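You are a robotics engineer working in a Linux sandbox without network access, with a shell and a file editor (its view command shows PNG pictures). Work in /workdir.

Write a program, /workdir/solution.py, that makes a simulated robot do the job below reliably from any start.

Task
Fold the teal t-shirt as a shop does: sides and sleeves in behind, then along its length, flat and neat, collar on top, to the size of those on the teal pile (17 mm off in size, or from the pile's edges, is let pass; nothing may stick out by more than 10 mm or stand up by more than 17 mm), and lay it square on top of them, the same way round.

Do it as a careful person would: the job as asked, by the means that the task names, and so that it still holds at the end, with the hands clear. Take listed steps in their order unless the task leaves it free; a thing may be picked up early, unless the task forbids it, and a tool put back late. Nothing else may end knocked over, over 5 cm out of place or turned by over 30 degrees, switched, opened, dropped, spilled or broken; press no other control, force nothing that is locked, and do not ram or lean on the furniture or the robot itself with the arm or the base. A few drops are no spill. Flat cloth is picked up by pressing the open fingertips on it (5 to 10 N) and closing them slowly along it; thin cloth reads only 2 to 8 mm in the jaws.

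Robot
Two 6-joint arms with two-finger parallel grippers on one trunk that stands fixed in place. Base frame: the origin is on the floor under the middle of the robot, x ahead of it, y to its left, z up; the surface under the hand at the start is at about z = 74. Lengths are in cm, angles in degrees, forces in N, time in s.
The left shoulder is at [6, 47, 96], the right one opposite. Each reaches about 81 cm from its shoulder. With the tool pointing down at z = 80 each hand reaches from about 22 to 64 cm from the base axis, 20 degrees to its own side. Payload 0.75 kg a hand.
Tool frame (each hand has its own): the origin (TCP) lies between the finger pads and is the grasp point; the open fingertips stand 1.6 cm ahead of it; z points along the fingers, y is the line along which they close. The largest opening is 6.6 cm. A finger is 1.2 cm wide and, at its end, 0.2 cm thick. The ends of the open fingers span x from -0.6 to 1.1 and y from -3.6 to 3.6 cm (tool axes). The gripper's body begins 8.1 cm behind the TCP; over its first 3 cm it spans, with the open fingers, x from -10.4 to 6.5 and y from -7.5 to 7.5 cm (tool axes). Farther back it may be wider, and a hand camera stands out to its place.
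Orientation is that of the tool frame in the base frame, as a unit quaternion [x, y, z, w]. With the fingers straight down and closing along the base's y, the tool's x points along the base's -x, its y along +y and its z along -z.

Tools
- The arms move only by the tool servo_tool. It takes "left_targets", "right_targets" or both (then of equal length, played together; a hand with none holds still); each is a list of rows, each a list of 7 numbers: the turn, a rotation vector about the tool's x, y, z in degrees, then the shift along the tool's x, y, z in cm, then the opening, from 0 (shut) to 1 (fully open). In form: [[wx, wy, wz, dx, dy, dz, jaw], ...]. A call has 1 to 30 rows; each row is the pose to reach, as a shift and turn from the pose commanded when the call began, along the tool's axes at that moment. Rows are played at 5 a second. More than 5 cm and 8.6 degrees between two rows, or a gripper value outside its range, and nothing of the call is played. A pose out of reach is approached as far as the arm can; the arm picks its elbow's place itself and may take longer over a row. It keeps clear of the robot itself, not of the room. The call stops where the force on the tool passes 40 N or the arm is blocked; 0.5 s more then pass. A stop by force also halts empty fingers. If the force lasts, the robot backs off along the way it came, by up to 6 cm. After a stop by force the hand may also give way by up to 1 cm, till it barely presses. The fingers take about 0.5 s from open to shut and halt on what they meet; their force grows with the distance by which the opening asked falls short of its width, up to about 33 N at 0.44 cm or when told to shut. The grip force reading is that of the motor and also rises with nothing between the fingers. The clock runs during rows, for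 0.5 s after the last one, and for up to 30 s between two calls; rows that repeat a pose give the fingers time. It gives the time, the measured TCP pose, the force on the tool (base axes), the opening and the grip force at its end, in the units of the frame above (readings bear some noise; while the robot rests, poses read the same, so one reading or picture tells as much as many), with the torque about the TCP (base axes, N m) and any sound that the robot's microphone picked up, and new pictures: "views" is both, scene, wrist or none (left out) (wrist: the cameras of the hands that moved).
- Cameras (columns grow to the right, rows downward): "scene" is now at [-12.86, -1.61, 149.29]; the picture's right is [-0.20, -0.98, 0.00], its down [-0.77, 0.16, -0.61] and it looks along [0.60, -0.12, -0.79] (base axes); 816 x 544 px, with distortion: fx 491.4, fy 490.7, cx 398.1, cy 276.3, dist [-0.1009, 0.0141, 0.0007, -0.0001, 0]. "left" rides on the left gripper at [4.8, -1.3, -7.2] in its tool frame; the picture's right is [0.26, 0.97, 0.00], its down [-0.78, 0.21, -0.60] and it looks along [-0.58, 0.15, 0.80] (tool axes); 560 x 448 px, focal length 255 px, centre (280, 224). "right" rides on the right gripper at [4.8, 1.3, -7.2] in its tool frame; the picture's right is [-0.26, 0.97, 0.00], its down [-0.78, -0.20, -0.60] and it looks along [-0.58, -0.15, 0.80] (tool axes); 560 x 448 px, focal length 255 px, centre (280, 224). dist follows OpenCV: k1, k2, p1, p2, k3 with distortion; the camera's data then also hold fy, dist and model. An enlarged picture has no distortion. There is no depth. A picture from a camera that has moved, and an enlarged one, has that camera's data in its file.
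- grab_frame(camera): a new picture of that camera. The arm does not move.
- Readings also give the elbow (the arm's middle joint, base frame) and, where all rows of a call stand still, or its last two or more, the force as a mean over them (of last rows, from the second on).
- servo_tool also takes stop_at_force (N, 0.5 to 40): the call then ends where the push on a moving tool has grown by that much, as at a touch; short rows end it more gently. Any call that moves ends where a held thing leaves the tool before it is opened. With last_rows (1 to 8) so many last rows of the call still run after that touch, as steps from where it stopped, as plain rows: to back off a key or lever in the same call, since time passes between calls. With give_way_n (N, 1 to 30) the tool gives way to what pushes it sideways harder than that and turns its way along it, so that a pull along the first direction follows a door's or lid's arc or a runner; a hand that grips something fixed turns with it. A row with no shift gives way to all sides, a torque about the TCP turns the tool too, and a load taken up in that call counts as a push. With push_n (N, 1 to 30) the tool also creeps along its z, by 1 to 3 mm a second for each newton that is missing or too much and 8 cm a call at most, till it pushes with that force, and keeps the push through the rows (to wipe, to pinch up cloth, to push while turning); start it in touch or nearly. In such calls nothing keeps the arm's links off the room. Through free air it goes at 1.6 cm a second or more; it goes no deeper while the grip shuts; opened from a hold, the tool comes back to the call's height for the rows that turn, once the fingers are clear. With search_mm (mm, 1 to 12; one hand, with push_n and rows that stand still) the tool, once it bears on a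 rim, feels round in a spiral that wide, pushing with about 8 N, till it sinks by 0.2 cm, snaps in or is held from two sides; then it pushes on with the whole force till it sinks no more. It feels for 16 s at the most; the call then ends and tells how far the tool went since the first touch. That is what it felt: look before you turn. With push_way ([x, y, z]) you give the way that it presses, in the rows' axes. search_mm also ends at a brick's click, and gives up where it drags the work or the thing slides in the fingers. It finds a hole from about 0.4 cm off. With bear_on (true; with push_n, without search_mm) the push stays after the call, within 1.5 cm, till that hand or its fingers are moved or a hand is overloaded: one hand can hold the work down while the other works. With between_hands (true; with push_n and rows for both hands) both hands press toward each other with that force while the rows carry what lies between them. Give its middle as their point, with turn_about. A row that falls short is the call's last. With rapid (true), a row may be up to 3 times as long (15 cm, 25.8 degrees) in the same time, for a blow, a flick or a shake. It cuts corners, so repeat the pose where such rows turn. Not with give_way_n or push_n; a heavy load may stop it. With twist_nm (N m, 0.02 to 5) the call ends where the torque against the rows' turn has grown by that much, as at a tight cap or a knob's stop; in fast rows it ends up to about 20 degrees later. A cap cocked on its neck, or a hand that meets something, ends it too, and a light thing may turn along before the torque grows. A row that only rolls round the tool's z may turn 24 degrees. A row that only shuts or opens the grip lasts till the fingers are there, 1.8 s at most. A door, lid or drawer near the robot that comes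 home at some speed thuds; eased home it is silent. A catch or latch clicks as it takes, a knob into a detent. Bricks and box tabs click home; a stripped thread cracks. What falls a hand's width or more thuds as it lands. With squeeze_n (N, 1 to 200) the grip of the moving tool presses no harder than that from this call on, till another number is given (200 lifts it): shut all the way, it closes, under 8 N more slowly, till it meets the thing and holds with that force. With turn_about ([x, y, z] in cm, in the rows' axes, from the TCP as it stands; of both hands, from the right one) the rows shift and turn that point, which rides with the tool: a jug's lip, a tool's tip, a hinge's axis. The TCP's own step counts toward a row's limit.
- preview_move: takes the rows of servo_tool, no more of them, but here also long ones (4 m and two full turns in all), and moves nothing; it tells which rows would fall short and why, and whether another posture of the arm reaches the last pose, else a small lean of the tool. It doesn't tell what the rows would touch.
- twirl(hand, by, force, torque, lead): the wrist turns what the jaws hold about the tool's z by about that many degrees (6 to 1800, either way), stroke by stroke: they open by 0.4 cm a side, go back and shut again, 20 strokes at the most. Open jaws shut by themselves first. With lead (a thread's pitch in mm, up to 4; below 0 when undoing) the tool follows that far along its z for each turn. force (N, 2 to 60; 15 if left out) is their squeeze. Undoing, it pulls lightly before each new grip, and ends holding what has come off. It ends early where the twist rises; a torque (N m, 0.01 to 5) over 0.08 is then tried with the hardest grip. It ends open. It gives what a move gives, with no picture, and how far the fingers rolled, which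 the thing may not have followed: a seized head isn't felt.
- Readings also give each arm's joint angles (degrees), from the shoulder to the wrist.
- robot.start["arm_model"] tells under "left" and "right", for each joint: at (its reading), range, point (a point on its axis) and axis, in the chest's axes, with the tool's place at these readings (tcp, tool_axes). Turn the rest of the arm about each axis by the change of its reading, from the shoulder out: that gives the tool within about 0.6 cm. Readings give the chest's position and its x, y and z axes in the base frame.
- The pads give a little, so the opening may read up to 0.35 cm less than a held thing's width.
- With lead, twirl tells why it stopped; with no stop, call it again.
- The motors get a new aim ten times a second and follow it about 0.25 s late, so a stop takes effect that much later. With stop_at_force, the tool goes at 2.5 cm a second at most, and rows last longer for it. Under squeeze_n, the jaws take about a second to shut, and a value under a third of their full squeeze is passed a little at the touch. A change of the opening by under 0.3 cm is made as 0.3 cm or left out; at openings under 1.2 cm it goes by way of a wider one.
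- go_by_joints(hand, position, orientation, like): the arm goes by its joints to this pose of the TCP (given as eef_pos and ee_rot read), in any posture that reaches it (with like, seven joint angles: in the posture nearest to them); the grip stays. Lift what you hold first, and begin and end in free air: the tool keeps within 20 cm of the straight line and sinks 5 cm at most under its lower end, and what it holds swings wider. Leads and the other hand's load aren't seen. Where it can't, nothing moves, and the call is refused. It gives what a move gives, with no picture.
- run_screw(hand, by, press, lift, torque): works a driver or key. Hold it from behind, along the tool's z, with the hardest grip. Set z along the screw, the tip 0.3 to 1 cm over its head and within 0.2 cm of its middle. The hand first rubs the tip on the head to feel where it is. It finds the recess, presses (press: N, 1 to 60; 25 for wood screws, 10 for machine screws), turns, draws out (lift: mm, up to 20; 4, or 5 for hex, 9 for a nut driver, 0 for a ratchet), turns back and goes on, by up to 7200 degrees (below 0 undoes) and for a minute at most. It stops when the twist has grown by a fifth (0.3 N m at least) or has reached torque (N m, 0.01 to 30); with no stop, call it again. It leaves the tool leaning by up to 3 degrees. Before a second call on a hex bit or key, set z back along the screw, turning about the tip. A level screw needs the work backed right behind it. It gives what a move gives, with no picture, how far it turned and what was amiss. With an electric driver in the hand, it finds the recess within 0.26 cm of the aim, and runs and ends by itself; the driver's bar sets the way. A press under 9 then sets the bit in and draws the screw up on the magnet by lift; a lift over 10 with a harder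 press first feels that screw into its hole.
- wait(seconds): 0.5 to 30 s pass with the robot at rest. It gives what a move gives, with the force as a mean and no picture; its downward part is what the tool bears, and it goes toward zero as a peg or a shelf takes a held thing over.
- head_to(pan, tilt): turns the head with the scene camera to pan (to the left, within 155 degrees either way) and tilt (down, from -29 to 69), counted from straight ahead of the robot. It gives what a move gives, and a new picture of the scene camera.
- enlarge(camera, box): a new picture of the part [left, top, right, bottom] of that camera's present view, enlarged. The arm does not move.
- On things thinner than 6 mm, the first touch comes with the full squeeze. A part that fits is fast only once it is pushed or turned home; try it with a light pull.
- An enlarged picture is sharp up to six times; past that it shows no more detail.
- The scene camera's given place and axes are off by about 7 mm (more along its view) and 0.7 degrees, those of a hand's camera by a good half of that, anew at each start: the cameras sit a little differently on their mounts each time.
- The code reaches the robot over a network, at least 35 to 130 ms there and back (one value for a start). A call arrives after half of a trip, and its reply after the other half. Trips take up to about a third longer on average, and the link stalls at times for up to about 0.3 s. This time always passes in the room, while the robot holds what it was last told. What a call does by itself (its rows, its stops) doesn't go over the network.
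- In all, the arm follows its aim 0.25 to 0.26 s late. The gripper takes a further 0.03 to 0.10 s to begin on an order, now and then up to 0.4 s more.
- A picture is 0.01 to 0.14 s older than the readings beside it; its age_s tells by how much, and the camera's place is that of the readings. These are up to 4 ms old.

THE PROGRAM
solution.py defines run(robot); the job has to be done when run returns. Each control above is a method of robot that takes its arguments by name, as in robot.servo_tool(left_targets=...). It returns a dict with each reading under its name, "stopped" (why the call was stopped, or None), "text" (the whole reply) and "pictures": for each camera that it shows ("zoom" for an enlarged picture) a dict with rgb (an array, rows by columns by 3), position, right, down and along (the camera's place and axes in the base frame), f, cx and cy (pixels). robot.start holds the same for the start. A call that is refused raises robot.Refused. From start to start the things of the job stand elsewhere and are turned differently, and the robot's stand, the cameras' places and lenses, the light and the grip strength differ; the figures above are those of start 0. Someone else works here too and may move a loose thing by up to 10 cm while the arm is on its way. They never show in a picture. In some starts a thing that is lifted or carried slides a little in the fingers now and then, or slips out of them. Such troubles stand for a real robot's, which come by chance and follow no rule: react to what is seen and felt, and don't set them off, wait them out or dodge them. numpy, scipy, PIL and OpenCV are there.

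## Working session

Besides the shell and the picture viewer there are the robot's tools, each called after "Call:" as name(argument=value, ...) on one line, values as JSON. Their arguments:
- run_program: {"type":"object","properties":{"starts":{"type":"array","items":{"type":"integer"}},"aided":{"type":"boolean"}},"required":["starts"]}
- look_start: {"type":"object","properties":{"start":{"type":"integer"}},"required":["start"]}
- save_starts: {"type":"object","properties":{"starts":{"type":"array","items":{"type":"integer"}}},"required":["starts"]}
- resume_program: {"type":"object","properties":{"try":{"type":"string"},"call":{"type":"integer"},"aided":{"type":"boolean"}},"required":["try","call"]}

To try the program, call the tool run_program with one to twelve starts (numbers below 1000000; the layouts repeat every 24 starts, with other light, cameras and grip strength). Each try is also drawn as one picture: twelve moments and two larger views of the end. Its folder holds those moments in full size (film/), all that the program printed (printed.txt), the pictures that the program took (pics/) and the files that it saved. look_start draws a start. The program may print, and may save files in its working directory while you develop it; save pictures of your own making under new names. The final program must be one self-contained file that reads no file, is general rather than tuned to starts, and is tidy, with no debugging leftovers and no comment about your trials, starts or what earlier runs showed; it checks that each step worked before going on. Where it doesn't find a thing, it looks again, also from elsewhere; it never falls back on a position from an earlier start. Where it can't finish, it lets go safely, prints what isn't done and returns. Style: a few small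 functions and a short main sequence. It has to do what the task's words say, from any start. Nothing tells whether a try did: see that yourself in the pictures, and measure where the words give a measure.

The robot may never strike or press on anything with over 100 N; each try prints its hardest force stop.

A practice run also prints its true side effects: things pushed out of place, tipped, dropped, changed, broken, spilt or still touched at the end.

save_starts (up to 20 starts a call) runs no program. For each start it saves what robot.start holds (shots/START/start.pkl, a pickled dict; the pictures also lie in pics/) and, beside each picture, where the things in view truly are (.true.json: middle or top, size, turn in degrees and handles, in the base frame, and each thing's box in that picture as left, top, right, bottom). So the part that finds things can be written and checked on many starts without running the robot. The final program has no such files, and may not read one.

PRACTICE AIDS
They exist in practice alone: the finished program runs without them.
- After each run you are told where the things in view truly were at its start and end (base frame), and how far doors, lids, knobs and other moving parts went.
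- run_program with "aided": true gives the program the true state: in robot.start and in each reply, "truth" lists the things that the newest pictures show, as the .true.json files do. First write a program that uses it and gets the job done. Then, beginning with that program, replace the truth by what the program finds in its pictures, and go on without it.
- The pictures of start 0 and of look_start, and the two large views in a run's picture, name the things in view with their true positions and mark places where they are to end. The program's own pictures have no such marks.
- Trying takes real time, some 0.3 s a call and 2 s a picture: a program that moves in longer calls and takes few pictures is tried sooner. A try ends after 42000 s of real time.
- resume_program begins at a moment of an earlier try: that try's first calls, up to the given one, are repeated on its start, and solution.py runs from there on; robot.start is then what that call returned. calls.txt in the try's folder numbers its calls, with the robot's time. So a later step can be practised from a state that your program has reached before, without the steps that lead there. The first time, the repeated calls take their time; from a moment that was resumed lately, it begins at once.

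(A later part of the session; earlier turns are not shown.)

```bash
cd /workdir; sed -n 740,1030p dev/main.py
```

```text
    arms.carry(up)
    arms.carry(down, 3.6)


def make_room(scene):
    """Draws the shirt out on the left of the table and slides the pile aside; returns the shirt's free end."""
    arms = scene.arms
    if scene.height > PILE:
        scene.take(arms.pinch, {"left": (scene.pile(-2, -7), 0)}, floor=PILE + 0.6)
        scene.height = PILE
    else:
        outline = scene.look()
        scene.take(arms.pinch, {"left": end_of(outline, "left", -norm(outline - SHOULDER["left"][:2]))})
    drag(arms, (62, 50), (31, 10))
    arms.release("left")
    scene.look()
    slide_pile(scene, ASIDE, 2.5, 8)
    outline = scene.look()
    return end_of(outline, "left", norm(outline - [31, 10]))


def spread(scene):
    """Stretches the shirt from a sleeve to the opposite hem corner, then lays it flat by its far side."""
    arms = scene.arms
    if scene.height > PILE or scene.pile is scene.home or norm(scene.pile.origin - ASIDE.origin) > 6:
        spot = make_room(scene)
    else:
        outline = scene.look()
        spot = end_of(outline, "left", outline[:, 0] - 20 * (outline[:, 1] < 8))
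    scene.take(arms.pinch, {"left": spot})
    drag(arms, (33, -3), (52, 50))
    outline = scene.look()
    scene.take(arms.pinch, {"right": end_of(outline, "right", norm(outline - [52, 50]))})
    lay(arms, (62, -1, 90), (29, 0, 86), 36, norm(arms.place("left") - arms.place("right")) + 2, 0)
    arms.release("left")
    yoke, share = match(scene.look(), YOKE | SLEEVE, Frame((50, 37), 41), 11, 12)
    log("diag", yoke.origin, yoke.heading, share)
    need(share > 0.7 and yoke.heading > 29, "the shirt does not open")
    scene.take(arms.pinch, {"left": (yoke(12, -4.8), yoke.heading - 90)})
    turn_over(arms)


def turn_over(arms):
    """Lays the shirt, which is held by a shoulder and a hem corner, on its other face."""
    gap = norm(arms.place("left") - arms.place("right"))
    lay(arms, (65, -3, 73), (27.5, 2, 81), 42, min(max(gap + 1, 35), gap + 5), 3)
    arms.release(*SIDE)


# ----------------------------------------------------------------- folding

FOLD, HEM = 8.8, np.array([13.5, -41.6])


def fold_over(arms, goals, toward, lean, floor):
    """Carries what each hand holds over an arch to its (place, spin, height of the arch)."""
    paths = {h: [] for h in goals}
    for h, (goal, spin, arch) in goals.items():
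        for degrees in (40, 90, 135, 180):
            t = (1 - way(degrees)[0]) / 2
            xy = arms.place(h) + (goal - arms.place(h)) * t
            height = max(2.5 * (degrees < 90), arch * way(degrees)[1] + (floor + 0.6) * t)
            paths[h].append((at(xy, height), arms.upright(h, xy, spin * t, toward, lean * t), 0))
    arms.carry(paths, 2.8)
    arms.settle(*goals)


def fold_first_side(scene, shirt):
    """Hangs the shirt by the line of its fold, so that the side falls in behind, and lays it face down."""
    arms, top, low = scene.arms, shirt.top, shirt.low
    scene.take(arms.gather, {"right": (low(HEM), low.heading - 90)})
    scene.take(arms.pinch, {"left": (top(8.9, -3.9), top.heading - 90)})
    gap = norm(arms.place("left") - arms.place("right"))
    lay(arms, (65, -3, 72), (26, 1, 78.5), 41, np.clip(gap + 0.7, 38.4, 39), 5)
    skew = wrap(arms.closing["right"] - low.heading + 90)
    goal = arms.pose("right")[0][:2] + (2 * (HEM[0] - FOLD) + 1.4, 0)
    fold_over(arms, {"right": (goal, 2 * skew, 4.5)}, 0, 10, 0.6)
    arms.release(*SIDE, toward={"left": 180, "right": 0})


def fold_second_side(scene, shirt):
    """Folds the far hem corner and sleeve over a line that lies the pile's width from the first fold."""
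    arms, low, sleeve = scene.arms, shirt.low, shirt.sleeve
    body, rows = Frame(shirt.top.origin, angle(shirt.top.origin - low(0, -43.5))), np.arange(-40, -7)
    first = np.polyfit(rows, -breadth(body.local(shirt.outline), -1, rows), 1)
    shoulder, hem = (body(max(np.polyval(first, v) + WIDTH - 0.3, least), v) for v, least in ((-8, 8.6), (-40, 7)))
    line = Frame(shoulder, angle(shoulder - hem))
    log("first fold", np.polyval(first, [-8, -40]), breadth(body.local(shirt.outline), -1, rows[::3]).round(1))
    less = 2.8 - V["bite"]
    cuff = sleeve(20.1 + 0.85 * less, -13.5 - 0.53 * less), sleeve.heading - 122
    if V["sleeve"] == 1: cuff = sleeve(20 + less, -14), line.heading - 90  # dev
    scene.take(arms.gather, {"right": (low(HEM + [less, 0]), low.heading - 90), "left": cuff})
    goals = {}
    for h in SIDE:
        u, v = line.local(arms.place(h))
        spin = np.clip(2 * wrap(line.heading - 90 - arms.closing[h]), -90, 90)
        goals[h] = line(1 - u, v), spin, u + 1
    fold_over(arms, goals, line.heading + 90, 25, 1.0)
    arms.release(*SIDE, toward=dict.fromkeys(SIDE, line.heading + 90))
    return line.heading


def fold_sides(scene):
    """Folds both sides in behind, turning the shirt over where it lies the wrong way up or untidily."""
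    folded = False
    for _ in range(6):
        outline = scene.look()
        shirt = FlatShirt(scene.view, outline)
        need(shirt.spread, "the shirt does not lie flat")
        if shirt.face_up:
            fold_first_side(scene, shirt)
        elif folded and shirt.neat:
            heading = fold_second_side(scene, shirt)
            strip = Strip(scene.look(0.6), heading)
            close_up(scene, strip.frame(0, -21), "strip", 1.35)  # dev
            need(strip.neat or V["lenient"], "the sides are not folded neatly")
            return strip
        else:
            scene.take(scene.arms.pinch, {"right": (shirt.low(14.3, -41.5), shirt.low.heading - 90),
                                          "left": (shirt.top(12, -4.8), shirt.top.heading - 90)})
            turn_over(scene.arms)
        folded = shirt.face_up
    raise Trouble("the sides do not fold")


# ----------------------------------------------------------- onto the pile

OVERHANG = 37.4


def line_up(scene, strip):
    """Slides the strip under open fingertips into line with the station, and the pile up to its hem."""
    arms, start = scene.arms, strip.frame
    goal, poses, paths = Frame(STATION(0.3, -17 - strip.length), STATION.heading + 180), {}, {}
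    spots = {"left": (0, -3.6), "right": (0, 5 - strip.length)}
    for h, spot in spots.items():
        R, _ = pinch_pose(h, max(start(spot), goal(spot), key=lambda xy: norm(xy - SHOULDER[h][:2])), start.heading - 90)
        poses[h] = at(start(spot), 0.25 + 1.1 * norm(R[:2, 2])), R, 0.5
    arms.press(poses, 7)
    for h, spot in spots.items():
        by = np.append(goal(spot) - start(spot), 0)
        lag = give(h, poses[h][0], 5 * unit(by)) + np.append(0.2 * SIDE[h] * way(goal.heading), 0)
        R = turn(UP, goal.heading - start.heading) @ poses[h][1]
        paths[h] = [(arms.aim[h][0] + by + then, R, 0.5) for then in (lag, 2 * UP, 7 * UP)]
    arms.move({h: path[:1] for h, path in paths.items()}, step=2)
    arms.move({h: path[1:] for h, path in paths.items()})
    arms.park(*SIDE)
    strip = Strip(scene.look(0.6), goal.heading)
    need(strip.length > 40.5 and norm(strip.frame.origin - goal.origin) < 4, "the shirt does not slide")
    slide_pile(scene, STATION, 1.2, 3.5)
    close_up(scene, scene.pile(0, -10), "station", 1.3)  # dev
    return strip


def take_edges(scene, frame, spots, leans, floor):
    """Gathers both side edges of the strip, each at its hand's (distance from the middle, place along it)."""
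    spots = {h: (frame(SIDE[h] * (u - 2.7), v), frame.heading - 90 * SIDE[h]) for h, (u, v) in spots.items()}
    scene.take(scene.arms.gather, spots, tilt=-1, floor=floor, facing=-90, leans=leans)
    log("held at", {h: frame.local(scene.arms.pose(h)[0][:2]) for h in SIDE})


def draw_hem_onto_pile(scene, strip):
    """Draws the hem end so far onto the pile that the rest, folded over, will just cover it."""
    arms, pile, frame, back = scene.arms, scene.pile, strip.frame, scene.pile.heading + 180
    edge = {h: np.median(breadth(strip.local, side, np.arange(2, 6) - strip.length)) for h, side in SIDE.items()}
    take_edges(scene, frame, {h: (edge[h], 2.6 - strip.length) for h in SIDE}, dict.fromkeys(SIDE, 16), 0)
    held, end = {h: arms.aim[h][1] for h in SIDE}, strip.length - OVERHANG - 2.6

    def paths(*stops):
        return {h: [(at(Frame(xy, heading)(side * (edge[h] - 1.9), 0), PILE + height),
                     tilted(turn(UP, wrap(heading - frame.heading)) @ held[h], heading - 90 * side, 10), 0)
                    for xy, heading, height in stops] for h, side in SIDE.items()}

    arms.carry(paths((frame(0, 0.6 - strip.length), frame.heading, 5), (pile(0, -11), back, 6),
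                     (pile(0, end - 8), back, 4.5)), 2.6)
    tail, rows = Frame(pile.origin, back).local(scene.look_at_both()), np.arange(25, 34)
    off = np.median(breadth(tail, 1, rows) - breadth(tail, -1, rows)) / 2
    back += np.clip(np.degrees(off / (21 + end)), -6, 6)
    log("tail off", off)
    arms.carry(paths((pile(0, end - 4.5), back, 3.2), (pile(0, end), back, 1.6)), 2.2)
    arms.settle(*SIDE)
    arms.release(*SIDE, toward={h: back - 90 * side for h, side in SIDE.items()})


def side_hold(out, side, pitch, roll):
    """A hand at the side edge of a strip: fingers pitched down and inward, and rolled as the held end turns over."""
    return tilted(tool(out - 90), out, 90 - pitch) @ turn(UP, -side * roll)


def fold_collar_over(scene, strip):
    """Takes both shoulders and folds the collar half over the hem half, face up."""
    arms, pile, back, half = scene.arms, scene.pile, scene.pile.heading + 180, strip.width / 2 - 0.15
    outline = scene.look_at_both()
    close_up(scene, pile(0, -12), "drawn", 1.3)  # dev
    local = Frame(pile.origin, back).local(outline)
    yoke, share = refit(outline, Frame(pile(0, -rim(local, np.arange(-7, 8)).max()), back), *strip.collar_end())
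    log("yoke", pile.local(yoke.origin), yoke.heading - back, share.mean())
    need(share.mean() > 0.7 and norm(pile.local(yoke.origin) + [0, OVERHANG]) < 4.5, "the hem did not come onto the pile")
    depths, ends = np.arange(6.25, 9.1, 0.25), {"left": 13.2, "right": 12.5}
    far = {"left": [norm(pile(1.2 - half, ends["left"] - v) - SHOULDER["left"][:2]) > 74.4 for v in depths[:-1]],
           "right": [norm(yoke(-half, -v) - SHOULDER["right"][:2]) > 71.3 for v in depths[:-1]]}
    depth = {h: depths[sum(far[h])] for h in SIDE}
    log("depth", depth)
    take_edges(scene, yoke, {h: (half, -depth[h]) for h in SIDE}, {"left": 0, "right": 26}, 0.2)

    def pose(h, ahead, height, inset, pitch, lean, roll):
        side = SIDE[h]
        R = tilted(side_hold(back - 90 * side, side, pitch + lean / 2 * (side > 0), roll), back, lean * (side < 0))
        return at(pile(side * (inset - half), ahead), PILE + height), R, 0

    def path(h):
        start, end, short = depth[h] - OVERHANG, ends[h] - depth[h], 11 * (h == "right")
        k = V["peel"]
        return [pose(h, start + 1.5, 1 + 0.3 * k, 2.1, 78, 0, 20), pose(h, start + 5, 4.5 + 0.7 * k, 1.8, 66, 0, 60),
                pose(h, start + 12, 6.5 + k, 1.5, 60, 5, 95), pose(h, -10, 7.5 + k, 1.3, 58, 12, 125),
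                pose(h, -2, 7 + 0.7 * k, 1.2, 60, 22, 150 - short / 2),
                pose(h, end - 1.5, 5.5, 1.1, 64, 30, 170 - short), pose(h, end, 2.4, 1.1, 66, 34, 180 - short)]

    arms.carry({h: path(h) for h in SIDE}, 2.5)
    scene.height = LADEN
    arms.settle(*SIDE)
    arms.release(*SIDE, toward={h: back - 90 * side for h, side in SIDE.items()}, stroke=2.6)


def pat_fold(scene):
    """Presses the corners of the fold flat."""
    arms, pile = scene.arms, scene.pile
    for u in (7, -7):
        R, _ = pinch_pose("right", pile(u, -9.3), pile.heading - 90)
        arms.press({"right": (at(pile(u, -9.3), PILE + 1.2), R, 0.4)}, 9)
        arms.move({"right": [arms.shifted("right", 6 * UP)]})
    arms.park("right")


def check_result(scene):
    """Makes sure that the shirt lies on the pile with nothing hanging out."""
    outline = scene.look_at_both()
    verdict(scene, outline)  # dev


# -------------------------------------------------------------------- main

ATTEMPTS, PATIENCE = 16, 900


def let_go(arms):
    """Puts down on the table whatever the hands still hold, and clears them away."""
    for hand, other, xy in (("right", "left", (38, 12)), ("left", "right", (42, 28))):
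        if arms.holds(hand) and not arms.holds(other) and arms.aim[hand][0][2] > TABLE + 10:
            arms.move({hand: [(at(xy, 9), tool(bearing(hand, xy)), 0)]})
        if norm(arms.place(hand) - PARK[hand][:2]) > 5:
            arms.release(hand)


def fold_shirt(scene):
    """Tries from the start till the shirt lies folded on the pile; tells what kept it from that otherwise."""
    for _ in range(ATTEMPTS):
        try:
            spread(scene)
            strip = line_up(scene, fold_sides(scene))
            draw_hem_onto_pile(scene, strip)
            fold_collar_over(scene, strip)
            check_result(scene)  # dev
            pat_fold(scene)
            return check_result(scene)
        except (Trouble, scene.arms.robot.Refused) as trouble:
            log("TROUBLE", trouble)
            let_go(scene.arms)
            undone = f"The shirt is not folded onto the pile: {trouble}."
        if scene.arms.reply["time"] > PATIENCE or overdue(scene):
            break
    return undone


def run(robot):
    arms = Arms(robot)
    try:
        arms.park(*SIDE)
        scene = Scene(robot, arms)
        undone = fold_shirt(scene)
        print(undone or "The shirt lies folded on the pile.")
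        side_view(scene)  # dev
        if V["home"] and not undone: turn_pile_back(scene); scene.find_pile(scene.pile); verdict(scene, scene.look_at_both()); side_view(scene)  # dev
        slide_pile(scene, scene.home, 2.5, 17)
        verdict(scene, scene.look_at_both())  # dev
        top_view(scene)  # dev
    except (Trouble, robot.Refused) as trouble:
        let_go(arms)
        print(f"Not done: {trouble}.")
```

```bash
cd /workdir; cat dev/aids.txt dev/variants.txt
```

```text
import os, pickle, time, inspect
START = int(os.getcwd().split('start')[-1].split('_')[0]) if 'start' in os.getcwd() else -1
T0 = time.time(); LOG = open('log.txt', 'w'); N = [0]; NOW = [0]
np.set_printoptions(suppress=True, linewidth=200, precision=2)
def log(*a):
    if a and isinstance(a[0], str) and a[0] == 'move':
        arms = a[1]; r = arms.reply; s = f"  t={r['time']:.1f}"; NOW[0] = r['time']
        for h in a[2]:
            p, R = arms.pose(h); q, Q, j = arms.aim[h]
            s += f" | {h[0]} {np.round(q-[0,0,74],1)} e{np.round(p-q,1)} lean{np.degrees(np.arccos(np.clip(-Q[2,2],-1,1))):.0f} F{np.round(r[h+'_ft_force']).astype(int)} T{np.round(r[h+'_ft_torque'],2)} o{r[h+'_opening']:.2f} g{r[h+'_gripper_force']:.0f}"
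        extra = [l for l in r['text'].split('\n') if not l.startswith(('time', 'left_', 'right_', 'chest', 'head', 'left joints', 'right joints'))]
        print(s, *extra, file=LOG, flush=True)
    else: print(f'[{time.time()-T0:.0f}|{NOW[0]:.0f}]', *a, file=LOG, flush=True)
def dump(tag, *a):
    N[0] += 1; name = f'{N[0]:02d}_{tag}'
    if isinstance(a[0], np.ndarray) and a[0].ndim == 3:
        cv2.imwrite(name + '.png', a[0][..., ::-1]); a = a[1:]
    pickle.dump(a, open(name + '.pkl', 'wb')); return name
def truth(rep, name='teal t-shirt'):
    ts = [t for t in rep.get('truth', []) if (t['name'] == name if name != 'folded' else name in t['name'])]
    return max(ts, key=lambda t: t.get('centre', [0, 0, 0])[2]) if ts else None
def note(scene):
    tag = inspect.stack()[2].function; t = truth(scene.eye.reply)
    log('look', dump(tag, scene.view, scene.shirt, t, scene.pile.origin, scene.pile.heading, truth(scene.eye.reply, 'folded')), 'area', round(area(scene.shirt)), 'top_z', t and t['top_z'])
def close_up(scene, c, tag, r=1):
    p = scene.eye.picture([at(c + [a * r, b * r], z) for a in (-16, 16) for b in (-18, 18) for z in (0, 6)]); t = truth(scene.eye.reply); P = scene.pile; f = truth(scene.eye.reply, 'folded')
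    name = dump('z_' + tag, p['rgb'], {k: v for k, v in p.items() if k != 'rgb'}, t, P.origin, P.heading, f)
    if f: log(name, 'true pile', f['centre'], f['yaw'] + 90, 'seen', P.origin, P.heading)
    if t and tag != 'strip': log(name, 'TRUE', t['top_z'], P.local(np.array(t['corners'])[:, :2]).round(1).tolist(), P.local(np.array(t['neck'][:2])), P.local(np.array(t['own_corners'])[:, :2]).round(1).tolist())
def verdict(scene, outline): close_up(scene, scene.pile.origin, 'laid', .9)
def wrist_picture(scene, tag):
    p = scene.arms.robot.grab_frame(camera='right')['pictures']['right']; P = scene.pile
    dump('w_' + tag, p['rgb'], {k: v for k, v in p.items() if k != 'rgb'}, P.origin, P.heading); scene.arms.park('right')
def side_view(scene):
    xy = scene.pile.origin + [0, -25]; R = tool(88, 42)
    scene.arms.move({'right': [(at(xy, 18), R, 1)]}, step=FAST); scene.arms.move({'right': [(at(xy, 10), R, 1)] * 2}); wrist_picture(scene, 'side')
def top_view(scene):
    c = scene.pile.origin; b = bearing('right', c); R = tool(b, -8); xy = c - 3 * way(b)
    scene.arms.move({'right': [(at(xy, 32), R, 1)] * 2}, step=FAST); wrist_picture(scene, 'top')
def overdue(scene): return time.time() - T0 > V['real']
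exec(VARIANTS)
K = START % 12
V = dict(sleeve=(1, 4)[K % 2], bite=(2.8, 1.8)[K // 2 % 2], peel=(0, 3.5, 0)[K // 4], home=K % 3, lenient=True, real=4500)
log('variant', V)
```

```bash
cd /workdir; grep -n "def pushing_pose" dev/main_sidepush.py; awk '/^# -+ pile/,/^# -+ spreading/' dev/main_sidepush.py; for s in 84 85 86 87 88 90 91 93; do echo == $s; grep -E "TRUE|true pile|strip|yoke|tail off|depth|held at|TROUBLE|MISS" runs/031_start$s/log.txt | cut -c1-330; done
```

```text
650:def pushing_pose(xy, toward, facing):
# -------------------------------------------------------------------- pile

ASIDE, STATION = Frame((42, -21), -90), Frame((38.8, -9.2), -90)


def pushing_pose(xy, toward, facing):
    """The right hand's waypoint for a push low on the pile: both fingertips square to it, the wrist well behind."""
    best = np.clip(3 * (xy[0] - 27) / max(way(toward)[0], 0.1), 0, 18)
    lean, roll = (a.ravel() for a in np.meshgrid(np.arange(-36, 37, 2), np.arange(-24, 25)))
    wrist = xy + (HAND + TIP) * np.sin(np.radians(np.c_[-lean, roll * way(lean)[0]])) @ [way(toward), way(toward + 90)]
    short = np.maximum(norm(wrist - SHOULDER["right"][:2]) - REACH + 0.4, 0)
    k = np.argmin(abs(lean - best) + 3 * abs(roll) + 100 * short)
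    R = tilted(tilted(tool(toward + facing), toward + 180, lean[k]), toward + 90, roll[k])
    return at(xy, 0.5 + 2.8 * abs(R[2, 1]) + 0.6 * abs(R[2, 0])), R, 0.85


def pushed(middle, heading, push, t, back=0.0):
    """The pile's middle (a complex number) and heading part way through a push, and the place of the fingertips."""
    side, ahead, slip, curve = push
    depth = np.where(side % 180, WIDTH, LENGTH) / 2 + 0.5
    half_way, now = (np.exp(1j * np.radians(heading + side + k * t * ahead * curve)) for k in (0.5, 1))
    middle = middle + t * ahead * (1 - 1j * slip) * half_way
    return middle, heading + t * ahead * curve, middle - now * (depth + back + 1j * (1.6 * curve - depth * slip))


def plan_push(pile, goal, weight, limit, tall):
    """The first of the fewest pushes that bring the pile to the goal, with the fingertips to the right of the limit.

    A degree counts as that weight in centimetres. The hand must not have to lean over a tall pile."""
    pushes = np.array([(side, ahead, slip, curve) for side in (0, 90, 180, 270)
                       for ahead in (1.5, 2.7, 4, 5.5, 7, 9, 11, 14, 18, 23) for slip in (-0.15, 0, 0.15)
                       for curve in (-2.7, -1.4, -0.6, 0, 0.6, 1.4, 2.7) if slip * curve > -0.3]).T
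    middle, heading, first = np.array([complex(*pile.origin)]), np.array([pile.heading]), None
    best = norm(pile.origin - goal.origin) + abs(pile.heading - goal.heading) * weight - 0.3, None
    lowest = min(-38, pile.origin[1] - 1, goal.origin[1] - 1)
    for count in range(4):
        fine = True
        for t, back in ((0, 3), (0.5, 0), (1, 0)):
            there, turned, tips = pushed(middle[:, None], heading[:, None], pushes, t, back)
            cos, sin = abs(np.cos(np.radians(turned))), abs(np.sin(np.radians(turned)))
            out = (tips - complex(*SHOULDER["right"][:2])) * np.exp(-1j * np.radians(turned + pushes[0]))
            over = 3 if tall and not back else 10
            wrist = out - np.clip(out.real, -over, 11) - 1j * np.clip(out.imag, -4.5, 4.5)
            fine &= (abs(wrist) < REACH - 0.4) & (tips.real > 26) & (tips.imag < limit)
            if t:
                fine &= ((there.real - 11.4 * cos - 9.4 * sin > 23) & (there.imag > lowest)
                         & (there.imag + 11.4 * sin + 9.4 * cos < limit + 4))
        origin, choice = np.nonzero(fine)
        middle, heading, first = there[fine], turned[fine], choice if first is None else first[origin]
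        cost = abs(middle - complex(*goal.origin)) + abs(heading - goal.heading) * weight + 0.9 * count
        order = np.argsort(cost)[:6000]
        cells = np.round(np.c_[middle.real / 3, middle.imag / 3, heading / 12][order])
        keep = order[np.sort(np.unique(cells, axis=0, return_index=True)[1])[:250]]
        if len(keep) and cost[keep[0]] < best[0]:
            best = cost[keep[0]], pushes[:, first[keep[0]]]
        middle, heading, first = middle[keep], heading[keep], first[keep]
    return best[1]


def push_pile(arms, pile, push):
    """Makes the push with the right hand's open fingers, and tells where the pile should then lie."""
    stages = [pushed(complex(*pile.origin), pile.heading, push, t, back)
              for t, back in ((0, 3.5), (0, 1.2), *((t, 0) for t in np.linspace(0, 1, 6)), (1, 2.5))]
    tips = [(np.array([tip.real, tip.imag]), heading + push[0]) for _, heading, tip in stages]
    facing = 180 * (abs(wrap(tips[5][1] - bearing("right", tips[5][0]))) > 90)
    path = [pushing_pose(xy, toward, facing) for xy, toward in tips]
    p, R, jaw = path[0]
    arms.move({"right": [(p + 16 * UP, R, jaw), (p + 7 * UP, R, jaw)]}, step=FAST)
    arms.move({"right": path[:2]}, step=3)
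    lag = np.clip(arms.pose("right")[0] - path[1][0], -1, 1)
    arms.move({"right": [(p - lag, R, jaw) for p, R, jaw in path[2:-1]]}, step=3)
    log("push end", arms.pose("right")[0] - path[-2][0], Rotation.from_matrix(arms.pose("right")[1] @ path[-2][1].T).as_rotvec(degrees=True))
    arms.move({"right": path[-1:]})
    arms.park("right")
    return Frame((stages[-1][0].real, stages[-1][0].imag), stages[-1][1])


def slide_pile(scene, goal, cm, degrees, limit):
    """Pushes the pile to within so much of the goal if pushes can; tells how many times that much it is then off."""
    pile = scene.find_pile(scene.pile)
    for left in range(12, -1, -1):
        off = max(norm(pile.origin - goal.origin) / cm, abs(pile.heading - goal.heading) / degrees)
        push = plan_push(pile, goal, cm / degrees, limit, scene.height > PILE) if off > 1 and left else None
        log("pile", pile.origin, round(pile.heading, 1), "off %.2f" % off, push)
        if push is None:
            return off
        scene.pile = push_pile(scene.arms, pile, push)
        log("expect", scene.pile.origin, round(scene.pile.heading, 1))
        pile = scene.find_pile(scene.pile)


# --------------------------------------------------------------- spreading
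== 84
[4475|194] strip [38.49 42.32] [91.01 43.29 18.64  0.69] True [7.7 8.5 8.8 9.1 9.2 9.6 9.7 9.8 9.7 9.7 9.4 9.2 8.9 8.4] [8.9 9.  9.1 9.2 9.1 9.3 9.3 9.4 9.5 9.5 9.6 9.5 9.3 9.9]
[4645|206] strip [37.9  50.87] [90.34 43.5  18.6   0.71] True [7.9 8.6 8.8 9.1 9.2 9.5 9.6 9.7 9.8 9.6 9.5 9.3 9.1 8.5] [8.7 8.9 9.1 9.1 9.1 9.3 9.2 9.4 9.5 9.6 9.6 9.5 9.3 9.9]
[4781|233] 13_z_station TRUE 78.1 [[3.5, -59.7], [7.6, -17.6], [-10.1, -15.9], [-9.5, -60.4]] [ -4.25 -59.57] [[-6.8, -17.3], [2.2, -18.8], [-8.5, -47.3], [-0.9, -48.0]]
[4941|242] held at {'left': array([  6.24, -40.46]), 'right': array([ -6.57, -41.4 ])}
[5033|245] tail off 0.8274896976529993
[5230|253] 16_z_drawn TRUE 80.3 [[8.7, -34.7], [8.4, 5.9], [-9.4, 5.2], [-4.5, -37.4]] [  0.49 -35.97] [[-5.2, 5.1], [3.6, 4.3], [-4.9, -24.2], [2.6, -23.9]]
[5230|253] yoke [  0.92 -36.52] 0.44361574959877714 1.0
[5230|253] depth {'left': np.float64(6.75), 'right': np.float64(6.25)}
[5421|263] held at {'left': array([ 6.27, -6.52]), 'right': array([-6.39, -6.8 ])}
[5996|276] 18_z_laid TRUE 83.7 [[9.5, -11.4], [7.9, 8.6], [-7.9, 11.0], [-9.8, -11.1]] [-0.67 11.06] [[-5.1, 5.1], [4.0, 4.1], [-2.6, -0.7], [-4.2, -3.5]]
[6428|291] 20_z_laid TRUE 81.9 [[9.9, -11.9], [7.9, 8.7], [-7.9, 10.7], [-9.7, -11.3]] [-0.67 10.96] [[-5.1, 5.1], [4.0, 4.1], [-2.6, -0.8], [-4.1, -3.6]]
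== 85
[4878|193] strip [42.93 39.85] [82.02 42.69 19.76  1.89] False [ 9.1  9.5  9.7 10.1 10.2 10.2 10.2 10.2 10.3 10.1  9.6  9.5  9.2  8.5] [ 9.  10.6 11.6 10.5  8.7  9.3  9.3  9.2  9.5  9.8 10.1 10.3 10.5 10.4]
[5090|207] strip [37.93 50.66] [89.43 42.88 19.63  1.81] False [ 8.9  9.3  9.7 10.  10.  10.1 10.1 10.2 10.2 10.   9.7  9.4  9.2  8.7] [ 8.9 10.4 11.4 10.5  8.5  9.2  9.2  9.1  9.4  9.8 10.1 10.2 10.5 10.4]
[5161|220] 13_z_station TRUE 79.3 [[10.6, -58.6], [10.3, -17.4], [-8.7, -17.3], [-4.3, -60.4]] [  1.15 -60.07] [[-4.4, -17.4], [4.8, -19.0], [-2.7, -49.9], [-0.7, -51.0]]
[5324|230] held at {'left': array([  7.4 , -40.01]), 'right': array([ -6.65, -40.85])}
[5415|232] tail off -1.1934283001558548
[5654|240] 16_z_drawn TRUE 80.9 [[8.6, 5.5], [-9.5, 7.6], [-8.2, -34.8], [6.8, -33.6]] [ -2.73 -34.75] [[-6.1, 7.4], [3.6, 4.4], [-6.0, -24.2], [-4.0, -25.6]]
[5654|240] yoke [ -1.79 -35.22] -2.707854864908896 1.0
[5654|240] depth {'left': np.float64(8.0), 'right': np.float64(6.75)}
[5991|250] held at {'left': array([ 6.35, -7.47]), 'right': array([-6.88, -7.24])}
[6694|262] 18_z_laid TRUE 83.4 [[9.7, 10.6], [-4.6, 12.8], [-9.4, -9.4], [10.1, -10.9]] [ 0.01 11.42] [[-7.1, 7.6], [3.8, 4.6], [-1.2, 0.4], [-12.2, -1.5]]
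[7196|278] 20_z_laid TRUE 83.0 [[10.9, -10.5], [9.5, 10.9], [-9.9, 8.4], [-9.0, -10.1]] [-0.3  11.61] [[-7.4, 7.5], [3.7, 4.9], [-1.1, 0.5], [-10.6, -4.6]]
[8601|308] 23_z_laid TRUE 82.7 [[11.2, -11.2], [9.1, 10.3], [-6.1, 11.2], [-13.1, -9.7]] [-0.65 10.49] [[-8.0, 5.8], [4.5, 3.1], [-0.8, -0.7], [-13.3, -8.4]]
== 86
[5037|209] strip [40.16 41.61] [87.15 44.27 19.37  0.57] True [ 8.6  9.2  9.5  9.7 10.  10.2 10.2 10.2 10.   9.9  9.7  9.3  9.   8.9] [ 8.7 10.2 10.1  9.9  9.3  9.4  9.5  9.4  9.5  9.6  9.8  9.7  9.7  9.8]
[5185|222] strip [37.81 51.88] [89.79 44.51 19.48  0.55] True [ 8.6  9.3  9.4  9.7  9.9 10.1 10.3 10.2 10.1  9.9  9.8  9.5  9.3  9.2] [ 8.9 10.1 10.1  9.8  9.3  9.4  9.5  9.5  9.5  9.8  9.9  9.9  9.9  9.9]
[5262|236] 13_z_station TRUE 77.2 [[5.5, -59.9], [8.8, -18.1], [-9.6, -15.7], [-11.7, -57.4]] [ -3.1  -59.99] [[-5.7, -15.9], [2.0, -19.7], [-6.1, -48.1], [-0.4, -47.2]]
[5383|245] held at {'left': array([  6.65, -41.45]), 'right': array([ -6.61, -42.58])}
[5472|248] tail off 0.04119982797508204
[5744|257] 16_z_drawn TRUE 80.1 [[7.7, -34.3], [8.3, 6.5], [-10.5, 7.3], [-9.5, -32.9]] [ -0.92 -34.96] [[-7.0, 8.0], [2.8, 4.6], [-4.6, -23.2], [1.2, -21.9]]
[5744|257] yoke [ -0.17 -36.19] 0.011286815195788336 1.0
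[5744|257] depth {'left': np.float64(7.25), 'right': np.float64(6.25)}
[5993|266] held at {'left': array([ 6.33, -6.72]), 'right': array([-6.74, -6.64])}
[6683|278] 18_z_laid TRUE 82.1 [[10.7, -10.7], [9.5, 9.3], [-10.1, 9.5], [-9.9, -10.7]] [-0.24 11.46] [[-7.6, 7.9], [3.0, 4.2], [2.9, -4.8], [-4.8, -3.2]]
[7129|294] 20_z_laid TRUE 82.0 [[11.1, -10.6], [9.0, 9.7], [-10.4, 8.9], [-9.5, -10.9]] [-0.74 11.38] [[-7.8, 7.8], [2.8, 4.4], [3.0, -4.6], [-4.7, -3.2]]
== 87
[3587|161] TROUBLE the shirt does not lie flat
[7895|287] strip [41.69 41.39] [88.14 42.65 19.56  1.31] True [ 8.7  9.8 10.2 10.3 10.   9.9  9.8 10.  10.1 10.   9.5  9.   8.8  8.2] [ 8.2 10.1 10.5 11.1 10.3  8.6  9.1  9.4  9.5 10.   9.8  9.5  9.1  8.4]
[8153|302] strip [38.38 50.32] [89.78 42.67 19.84  1.2 ] True [ 8.5  9.6 10.1 10.2 10.1 10.   9.9 10.1 10.2 10.3 10.1  9.6  9.2  9. ] [ 7.8  9.9 10.3 11.  10.4  8.7  9.2  9.6  9.7 10.4 10.3 10.   9.7  9.1]
[8221|314] 17_z_station TRUE 79.9 [[9.3, -58.4], [9.8, -17.2], [-7.5, -16.1], [-4.2, -59.6]] [  0.69 -59.09] [[-5.5, -17.0], [5.2, -18.1], [-4.2, -48.6], [-1.9, -46.7]]
[8425|324] held at {'left': array([  6.22, -39.58]), 'right': array([ -6.62, -40.37])}
[8523|326] tail off 0.9501617315040249
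[8679|335] 20_z_drawn TRUE 80.5 [[7.9, -35.2], [7.2, 5.6], [-9.4, 5.4], [-5.6, -36.2]] [ -0.61 -35.79] [[-8.2, 5.4], [3.0, 4.2], [-5.3, -25.2], [-3.1, -23.3]]
[8679|335] yoke [ -0.77 -36.5 ] -1.8503796500067153 1.0
[8679|335] depth {'left': np.float64(8.0), 'right': np.float64(7.25)}
[8796|345] held at {'left': array([ 6.52, -7.49]), 'right': array([-6.97, -7.77])}
[9039|358] 22_z_laid TRUE 82.5 [[9.7, -11.6], [8.2, 6.6], [-8.6, 6.4], [-10.1, -12.2]] [3.09 5.81] [[-8.7, 5.5], [3.2, 4.2], [0.6, -6.7], [-8.1, -6.7]]
[9168|372] 24_z_laid TRUE 82.3 [[9.8, -11.8], [8.3, 6.5], [-9.3, 5.4], [-10.1, -12.4]] [2.89 5.81] [[-8.7, 5.5], [3.2, 4.3], [0.7, -6.7], [-8.1, -6.9]]
== 88
[4671|192] strip [40.7  41.21] [86.63 43.27 18.89  0.61] True [ 7.8  8.5  9.   9.4  9.7  9.9 10.1 10.   9.9  9.8  9.6  9.1  8.8  8.1] [9.4 9.3 9.2 9.3 9.3 9.4 9.5 9.6 9.7 9.6 9.5 9.4 9.5 9.4]
[4865|205] strip [37.81 50.91] [90.06 43.53 18.81  0.49] True [7.9 8.5 9.  9.3 9.6 9.8 9.9 9.9 9.7 9.8 9.6 9.2 9.  8.5] [9.3 9.2 9.1 9.2 9.1 9.3 9.4 9.5 9.6 9.6 9.5 9.5 9.6 9.6]
[4928|217] 13_z_station TRUE 78.1 [[7.5, -59.0], [8.8, -17.1], [-9.0, -15.9], [-6.6, -60.5]] [ -1.37 -59.56] [[-4.4, -16.3], [2.3, -18.3], [-4.9, -47.2], [0.6, -45.5]]
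[5051|226] held at {'left': array([  6.35, -40.49]), 'right': array([ -6.34, -41.49])}
[5151|228] tail off -0.29093935974483465
[5345|236] 16_z_drawn TRUE 80.2 [[7.2, -35.0], [8.4, 5.4], [-9.3, 6.7], [-6.9, -36.8]] [ -1.61 -35.66] [[-4.8, 6.2], [2.4, 4.8], [-5.6, -23.3], [0.1, -21.4]]
[5345|236] yoke [ -0.66 -36.81] -0.38800713556682354 1.0
[5345|236] depth {'left': np.float64(7.0), 'right': np.float64(7.25)}
[5509|245] held at {'left': array([ 6.09, -6.55]), 'right': array([-6.5 , -7.92])}
[6081|258] 18_z_laid TRUE 81.8 [[10.5, 5.3], [-6.8, 12.4], [-10.6, -9.5], [9.9, -11.6]] [ 0.52 11.42] [[-5.0, 6.3], [2.6, 4.7], [1.1, -3.9], [-3.8, -3.6]]
[6555|274] 20_z_laid TRUE 82.0 [[10.2, -11.5], [7.3, 8.8], [-7.1, 12.1], [-10.2, -9.9]] [ 0.12 11.43] [[-5.1, 6.2], [2.5, 4.9], [1.2, -3.8], [-3.7, -3.7]]
[8206|302] 23_z_laid TRUE 81.8 [[10.6, -10.0], [7.2, 9.0], [-8.5, 9.8], [-8.1, -11.3]] [-1.53 11.37] [[-5.5, 6.5], [3.1, 4.0], [1.5, -3.2], [-3.2, -3.1]]
[8691|324] 26_z_laid TRUE 81.8 [[-8.8, -11.5], [10.1, -9.9], [6.5, 9.2], [-9.7, 8.4]] [-2.56 11.38] [[-6.3, 6.3], [2.6, 4.2], [1.3, -3.1], [-3.4, -3.3]]
== 90
[4789|195] MISS ['right']
[5300|212] strip [38.74 41.36] [91.66 43.59 19.09  0.55] True [ 8.1  8.9  9.3  9.6  9.7  9.7  9.9 10.  10.   9.8  9.5  9.6  9.1  8.6] [ 9.8  9.7  9.5  9.3  9.2  9.2  9.2  9.6  9.9  9.9 10.1  9.8  9.1  8.4]
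[5454|225] strip [37.49 51.08] [89.9  43.72 19.08  0.59] True [ 8.1  8.9  9.1  9.4  9.6  9.8 10.  10.  10.   9.7  9.5  9.5  9.3  8.5] [ 9.8  9.4  9.3  9.2  9.2  9.2  9.3  9.7 10.  10.  10.1  9.9  9.2  8.4]
[5518|237] 13_z_station TRUE 78.0 [[8.8, -58.6], [9.5, -17.1], [-7.7, -15.9], [-5.0, -60.1]] [  0.25 -60.19] [[-3.7, -17.8], [3.0, -18.9], [-3.6, -47.7], [4.3, -46.9]]
[5736|247] held at {'left': array([  5.88, -40.59]), 'right': array([ -6.82, -41.72])}
[5853|250] tail off -1.1472516686614078
[6149|258] 16_z_drawn TRUE 81.1 [[7.9, -34.8], [7.8, 5.6], [-7.8, 6.8], [-5.9, -36.2]] [ -0.65 -36.29] [[-5.0, 5.1], [1.7, 3.4], [-4.4, -23.8], [3.4, -23.0]]
[6149|258] yoke [ -0.09 -36.75] -2.169091952083221 1.0
[6149|258] depth {'left': np.float64(7.5), 'right': np.float64(7.25)}
[6481|268] MISS ['left']
[6886|276] held at {'left': array([ 6.  , -7.94]), 'right': array([-6.73, -7.93])}
[7576|288] 18_z_laid TRUE 82.4 [[8.5, 9.6], [-6.8, 11.8], [-11.3, -8.9], [8.5, -12.1]] [ 0.35 12.51] [[-5.2, 5.8], [2.5, 2.9], [-0.7, -4.0], [-5.9, -4.4]]
[7963|304] 20_z_laid TRUE 81.8 [[8.7, 10.0], [-7.5, 11.1], [-11.1, -8.8], [9.1, -12.3]] [ 0.45 12.51] [[-4.9, 6.0], [2.8, 3.3], [-0.3, -3.7], [-5.6, -4.1]]
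[9142|352] 23_z_laid TRUE 81.7 [[10.8, -9.4], [5.1, 12.4], [-10.2, 8.9], [-9.6, -10.2]] [-2.88 13.08] [[-6.0, 6.4], [1.9, 4.7], [0.2, -2.7], [-5.3, -4.0]]
== 91
[4892|206] strip [40.79 41.79] [86.01 43.13 18.15  1.03] True [7.7 8.4 8.7 9.  9.3 9.5 9.5 9.5 9.5 9.4 9.1 8.7 8.5 8.3] [ 9.3 10.4  9.6  8.2  8.2  8.4  8.5  8.9  9.2  9.2  9.   9.4  9.8 10. ]
[5074|221] strip [37.71 50.86] [90.9  43.2  18.25  1.17] True [7.5 8.3 8.6 9.  9.3 9.6 9.6 9.5 9.5 9.5 9.3 8.9 8.6 8.4] [ 9.4 10.3  9.4  8.2  8.1  8.4  8.5  9.   9.2  9.3  9.1  9.5 10.  10.2]
[5142|234] 13_z_station TRUE 79.6 [[7.8, -58.3], [8.6, -17.0], [-9.6, -16.9], [-6.5, -59.4]] [ -0.78 -59.06] [[-4.4, -17.2], [2.0, -18.2], [-4.7, -47.0], [2.1, -48.5]]
[5338|244] held at {'left': array([  6.77, -40.06]), 'right': array([ -6.28, -41.28])}
[5423|246] tail off -0.765850710241784
[5626|255] 16_z_drawn TRUE 81.0 [[6.9, -34.6], [7.0, 5.5], [-10.4, 5.4], [-7.4, -36.2]] [ -1.68 -35.76] [[-5.5, 5.4], [1.0, 4.2], [-6.0, -23.7], [1.2, -24.5]]
[5626|255] yoke [  0.22 -36.82] 1.6836762406459798 1.0
[5626|255] depth {'left': np.float64(7.5), 'right': np.float64(7.25)}
[5964|265] held at {'left': array([ 5.55, -7.16]), 'right': array([-7.49, -7.28])}
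[6725|278] 18_z_laid TRUE 82.7 [[9.4, -11.5], [6.2, 10.2], [-9.6, 10.3], [-10.1, -11.1]] [-2.68 11.44] [[-6.7, 6.0], [0.6, 4.1], [2.8, -5.3], [-6.1, -1.5]]
[7209|296] 20_z_laid TRUE 82.0 [[9.7, -11.0], [5.8, 10.5], [-10.0, 9.9], [-9.6, -11.6]] [-3.18 11.34] [[-7.0, 6.1], [0.5, 4.4], [2.9, -5.0], [-6.1, -1.5]]
[8672|328] 23_z_laid TRUE 81.5 [[9.7, -10.7], [4.2, 10.7], [-10.8, 8.5], [-8.5, -11.7]] [-4.64 10.9 ] [[-6.2, 6.3], [0.8, 3.5], [2.8, -4.7], [-5.7, -1.2]]
[8951|350] 26_z_laid TRUE 81.4 [[10.1, -11.2], [5.1, 10.6], [-10.1, 8.5], [-8.3, -11.9]] [-3.8  10.83] [[-5.6, 6.0], [1.8, 3.6], [3.4, -4.9], [-5.3, -1.6]]
== 93
[5141|218] strip [41.23 41.26] [86.65 43.32 18.66  1.32] True [ 8.2  8.8  9.3  9.4  9.7  9.8 10.   9.7  9.6  9.6  9.4  8.8  8.4  7.8] [ 9.1 11.3  9.9  8.5  8.3  8.5  8.9  9.2  9.3  9.5  9.7  9.7  9.3  9.1]
[5333|233] strip [37.5  51.14] [91.74 43.31 18.91  1.16] True [ 8.2  8.8  9.1  9.3  9.6  9.8 10.   9.9  9.7  9.8  9.7  9.3  8.9  8.4] [ 8.8 11.1  9.9  8.5  8.3  8.6  9.   9.3  9.5  9.7 10.  10.   9.7  9.6]
[5395|246] 13_z_station TRUE 78.0 [[9.4, -58.6], [8.4, -17.8], [-9.2, -16.9], [-4.7, -60.3]] [  0.83 -59.66] [[-5.8, -17.2], [2.1, -20.5], [-4.8, -49.0], [3.9, -49.6]]
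[5550|255] held at {'left': array([  6.53, -40.17]), 'right': array([ -6.46, -41.12])}
[5672|258] tail off 0.20980297499499478
[6062|266] 16_z_drawn TRUE 80.7 [[5.8, -34.5], [8.3, 5.1], [-10.1, 6.6], [-8.5, -35.0]] [ -2.87 -34.86] [[-7.4, 7.3], [2.4, 3.3], [-7.4, -23.6], [1.2, -25.1]]
[6062|266] yoke [ -2.53 -35.71] -5.5788890221236045 1.0
[6062|266] depth {'left': np.float64(7.75), 'right': np.float64(7.75)}
[6429|277] held at {'left': array([ 6.19, -7.38]), 'right': array([-6.58, -8.17])}
[7200|289] 18_z_laid TRUE 82.6 [[10.0, -10.3], [8.1, 8.3], [-10.0, 7.9], [-9.7, -10.0]] [1.83 9.64] [[-7.8, 8.3], [2.5, 4.1], [-2.8, -0.2], [-6.9, -4.1]]
[7885|309] 20_z_laid TRUE 82.4 [[10.9, -8.7], [8.3, 9.1], [-10.3, 7.7], [-8.8, -9.9]] [ 1.63 10.14] [[-8.2, 8.2], [2.3, 4.6], [-2.6, 0.1], [-6.6, -4.3]]
[8977|350] 23_z_laid true pile [43.2, -45.7, 77.1] -34.0 seen [ 40.44 -44.25] -34.00749206542969
[8977|350] 23_z_laid TRUE 82.4 [[11.0, -9.5], [7.6, 10.4], [-9.3, 8.7], [-9.0, -9.5]] [ 0.81 10.87] [[-8.6, 7.7], [2.1, 4.8], [-2.4, 0.8], [-6.7, -4.7]]
```

```bash
cd /workdir; ls runs/031_start88; ls runs/031_start88/film runs/031_start88/pics | head -40
```

```text
01_cal.pkl
02_start.pkl
02_start.png
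03_make_room.pkl
03_make_room.png
04_make_room.pkl
04_make_room.png
05_make_room.pkl
05_make_room.png
06_spread.pkl
06_spread.png
07_spread.pkl
07_spread.png
08_fold_sides.pkl
08_fold_sides.png
09_fold_sides.pkl
09_fold_sides.png
10_fold_sides.pkl
10_fold_sides.png
11_z_strip.pkl
11_z_strip.png
12_line_up.pkl
12_line_up.png
13_z_station.pkl
13_z_station.png
14_draw_hem_onto_pile.pkl
14_draw_hem_onto_pile.png
15_fold_collar_over.pkl
15_fold_collar_over.png
16_z_drawn.pkl
16_z_drawn.png
17_check_result.pkl
17_check_result.png
18_z_laid.pkl
18_z_laid.png
19_check_result.pkl
19_check_result.png
20_z_laid.pkl
20_z_laid.png
21_w_side.pkl
21_w_side.png
22_run.pkl
22_run.png
23_z_laid.pkl
23_z_laid.png
24_w_side.pkl
24_w_side.png
25_run.pkl
25_run.png
26_z_laid.pkl
26_z_laid.png
27_w_top.pkl
27_w_top.png
calls.txt
film
film.png
log.txt
pics
printed.txt
solution.py
runs/031_start88/film:
00_0s.png
01_15s.png
02_40s.png
03_58s.png
04_75s.png
05_104s.png
06_123s.png
07_158s.png
08_189s.png
09_225s.png
10_280s.png
11_328s.png

runs/031_start88/pics:
000_left.json
000_left.png
000_right.json
000_right.png
000_scene.json
000_scene.png
002_scene.json
002_scene.png
004_zoom.json
004_zoom.png
007_zoom.json
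007_zoom.png
009_zoom.json
009_zoom.png
012_zoom.json
012_zoom.png
014_zoom.json
014_zoom.png
018_zoom.json
018_zoom.png
020_zoom.json
020_zoom.png
022_zoom.json
022_zoom.png
025_zoom.json
```

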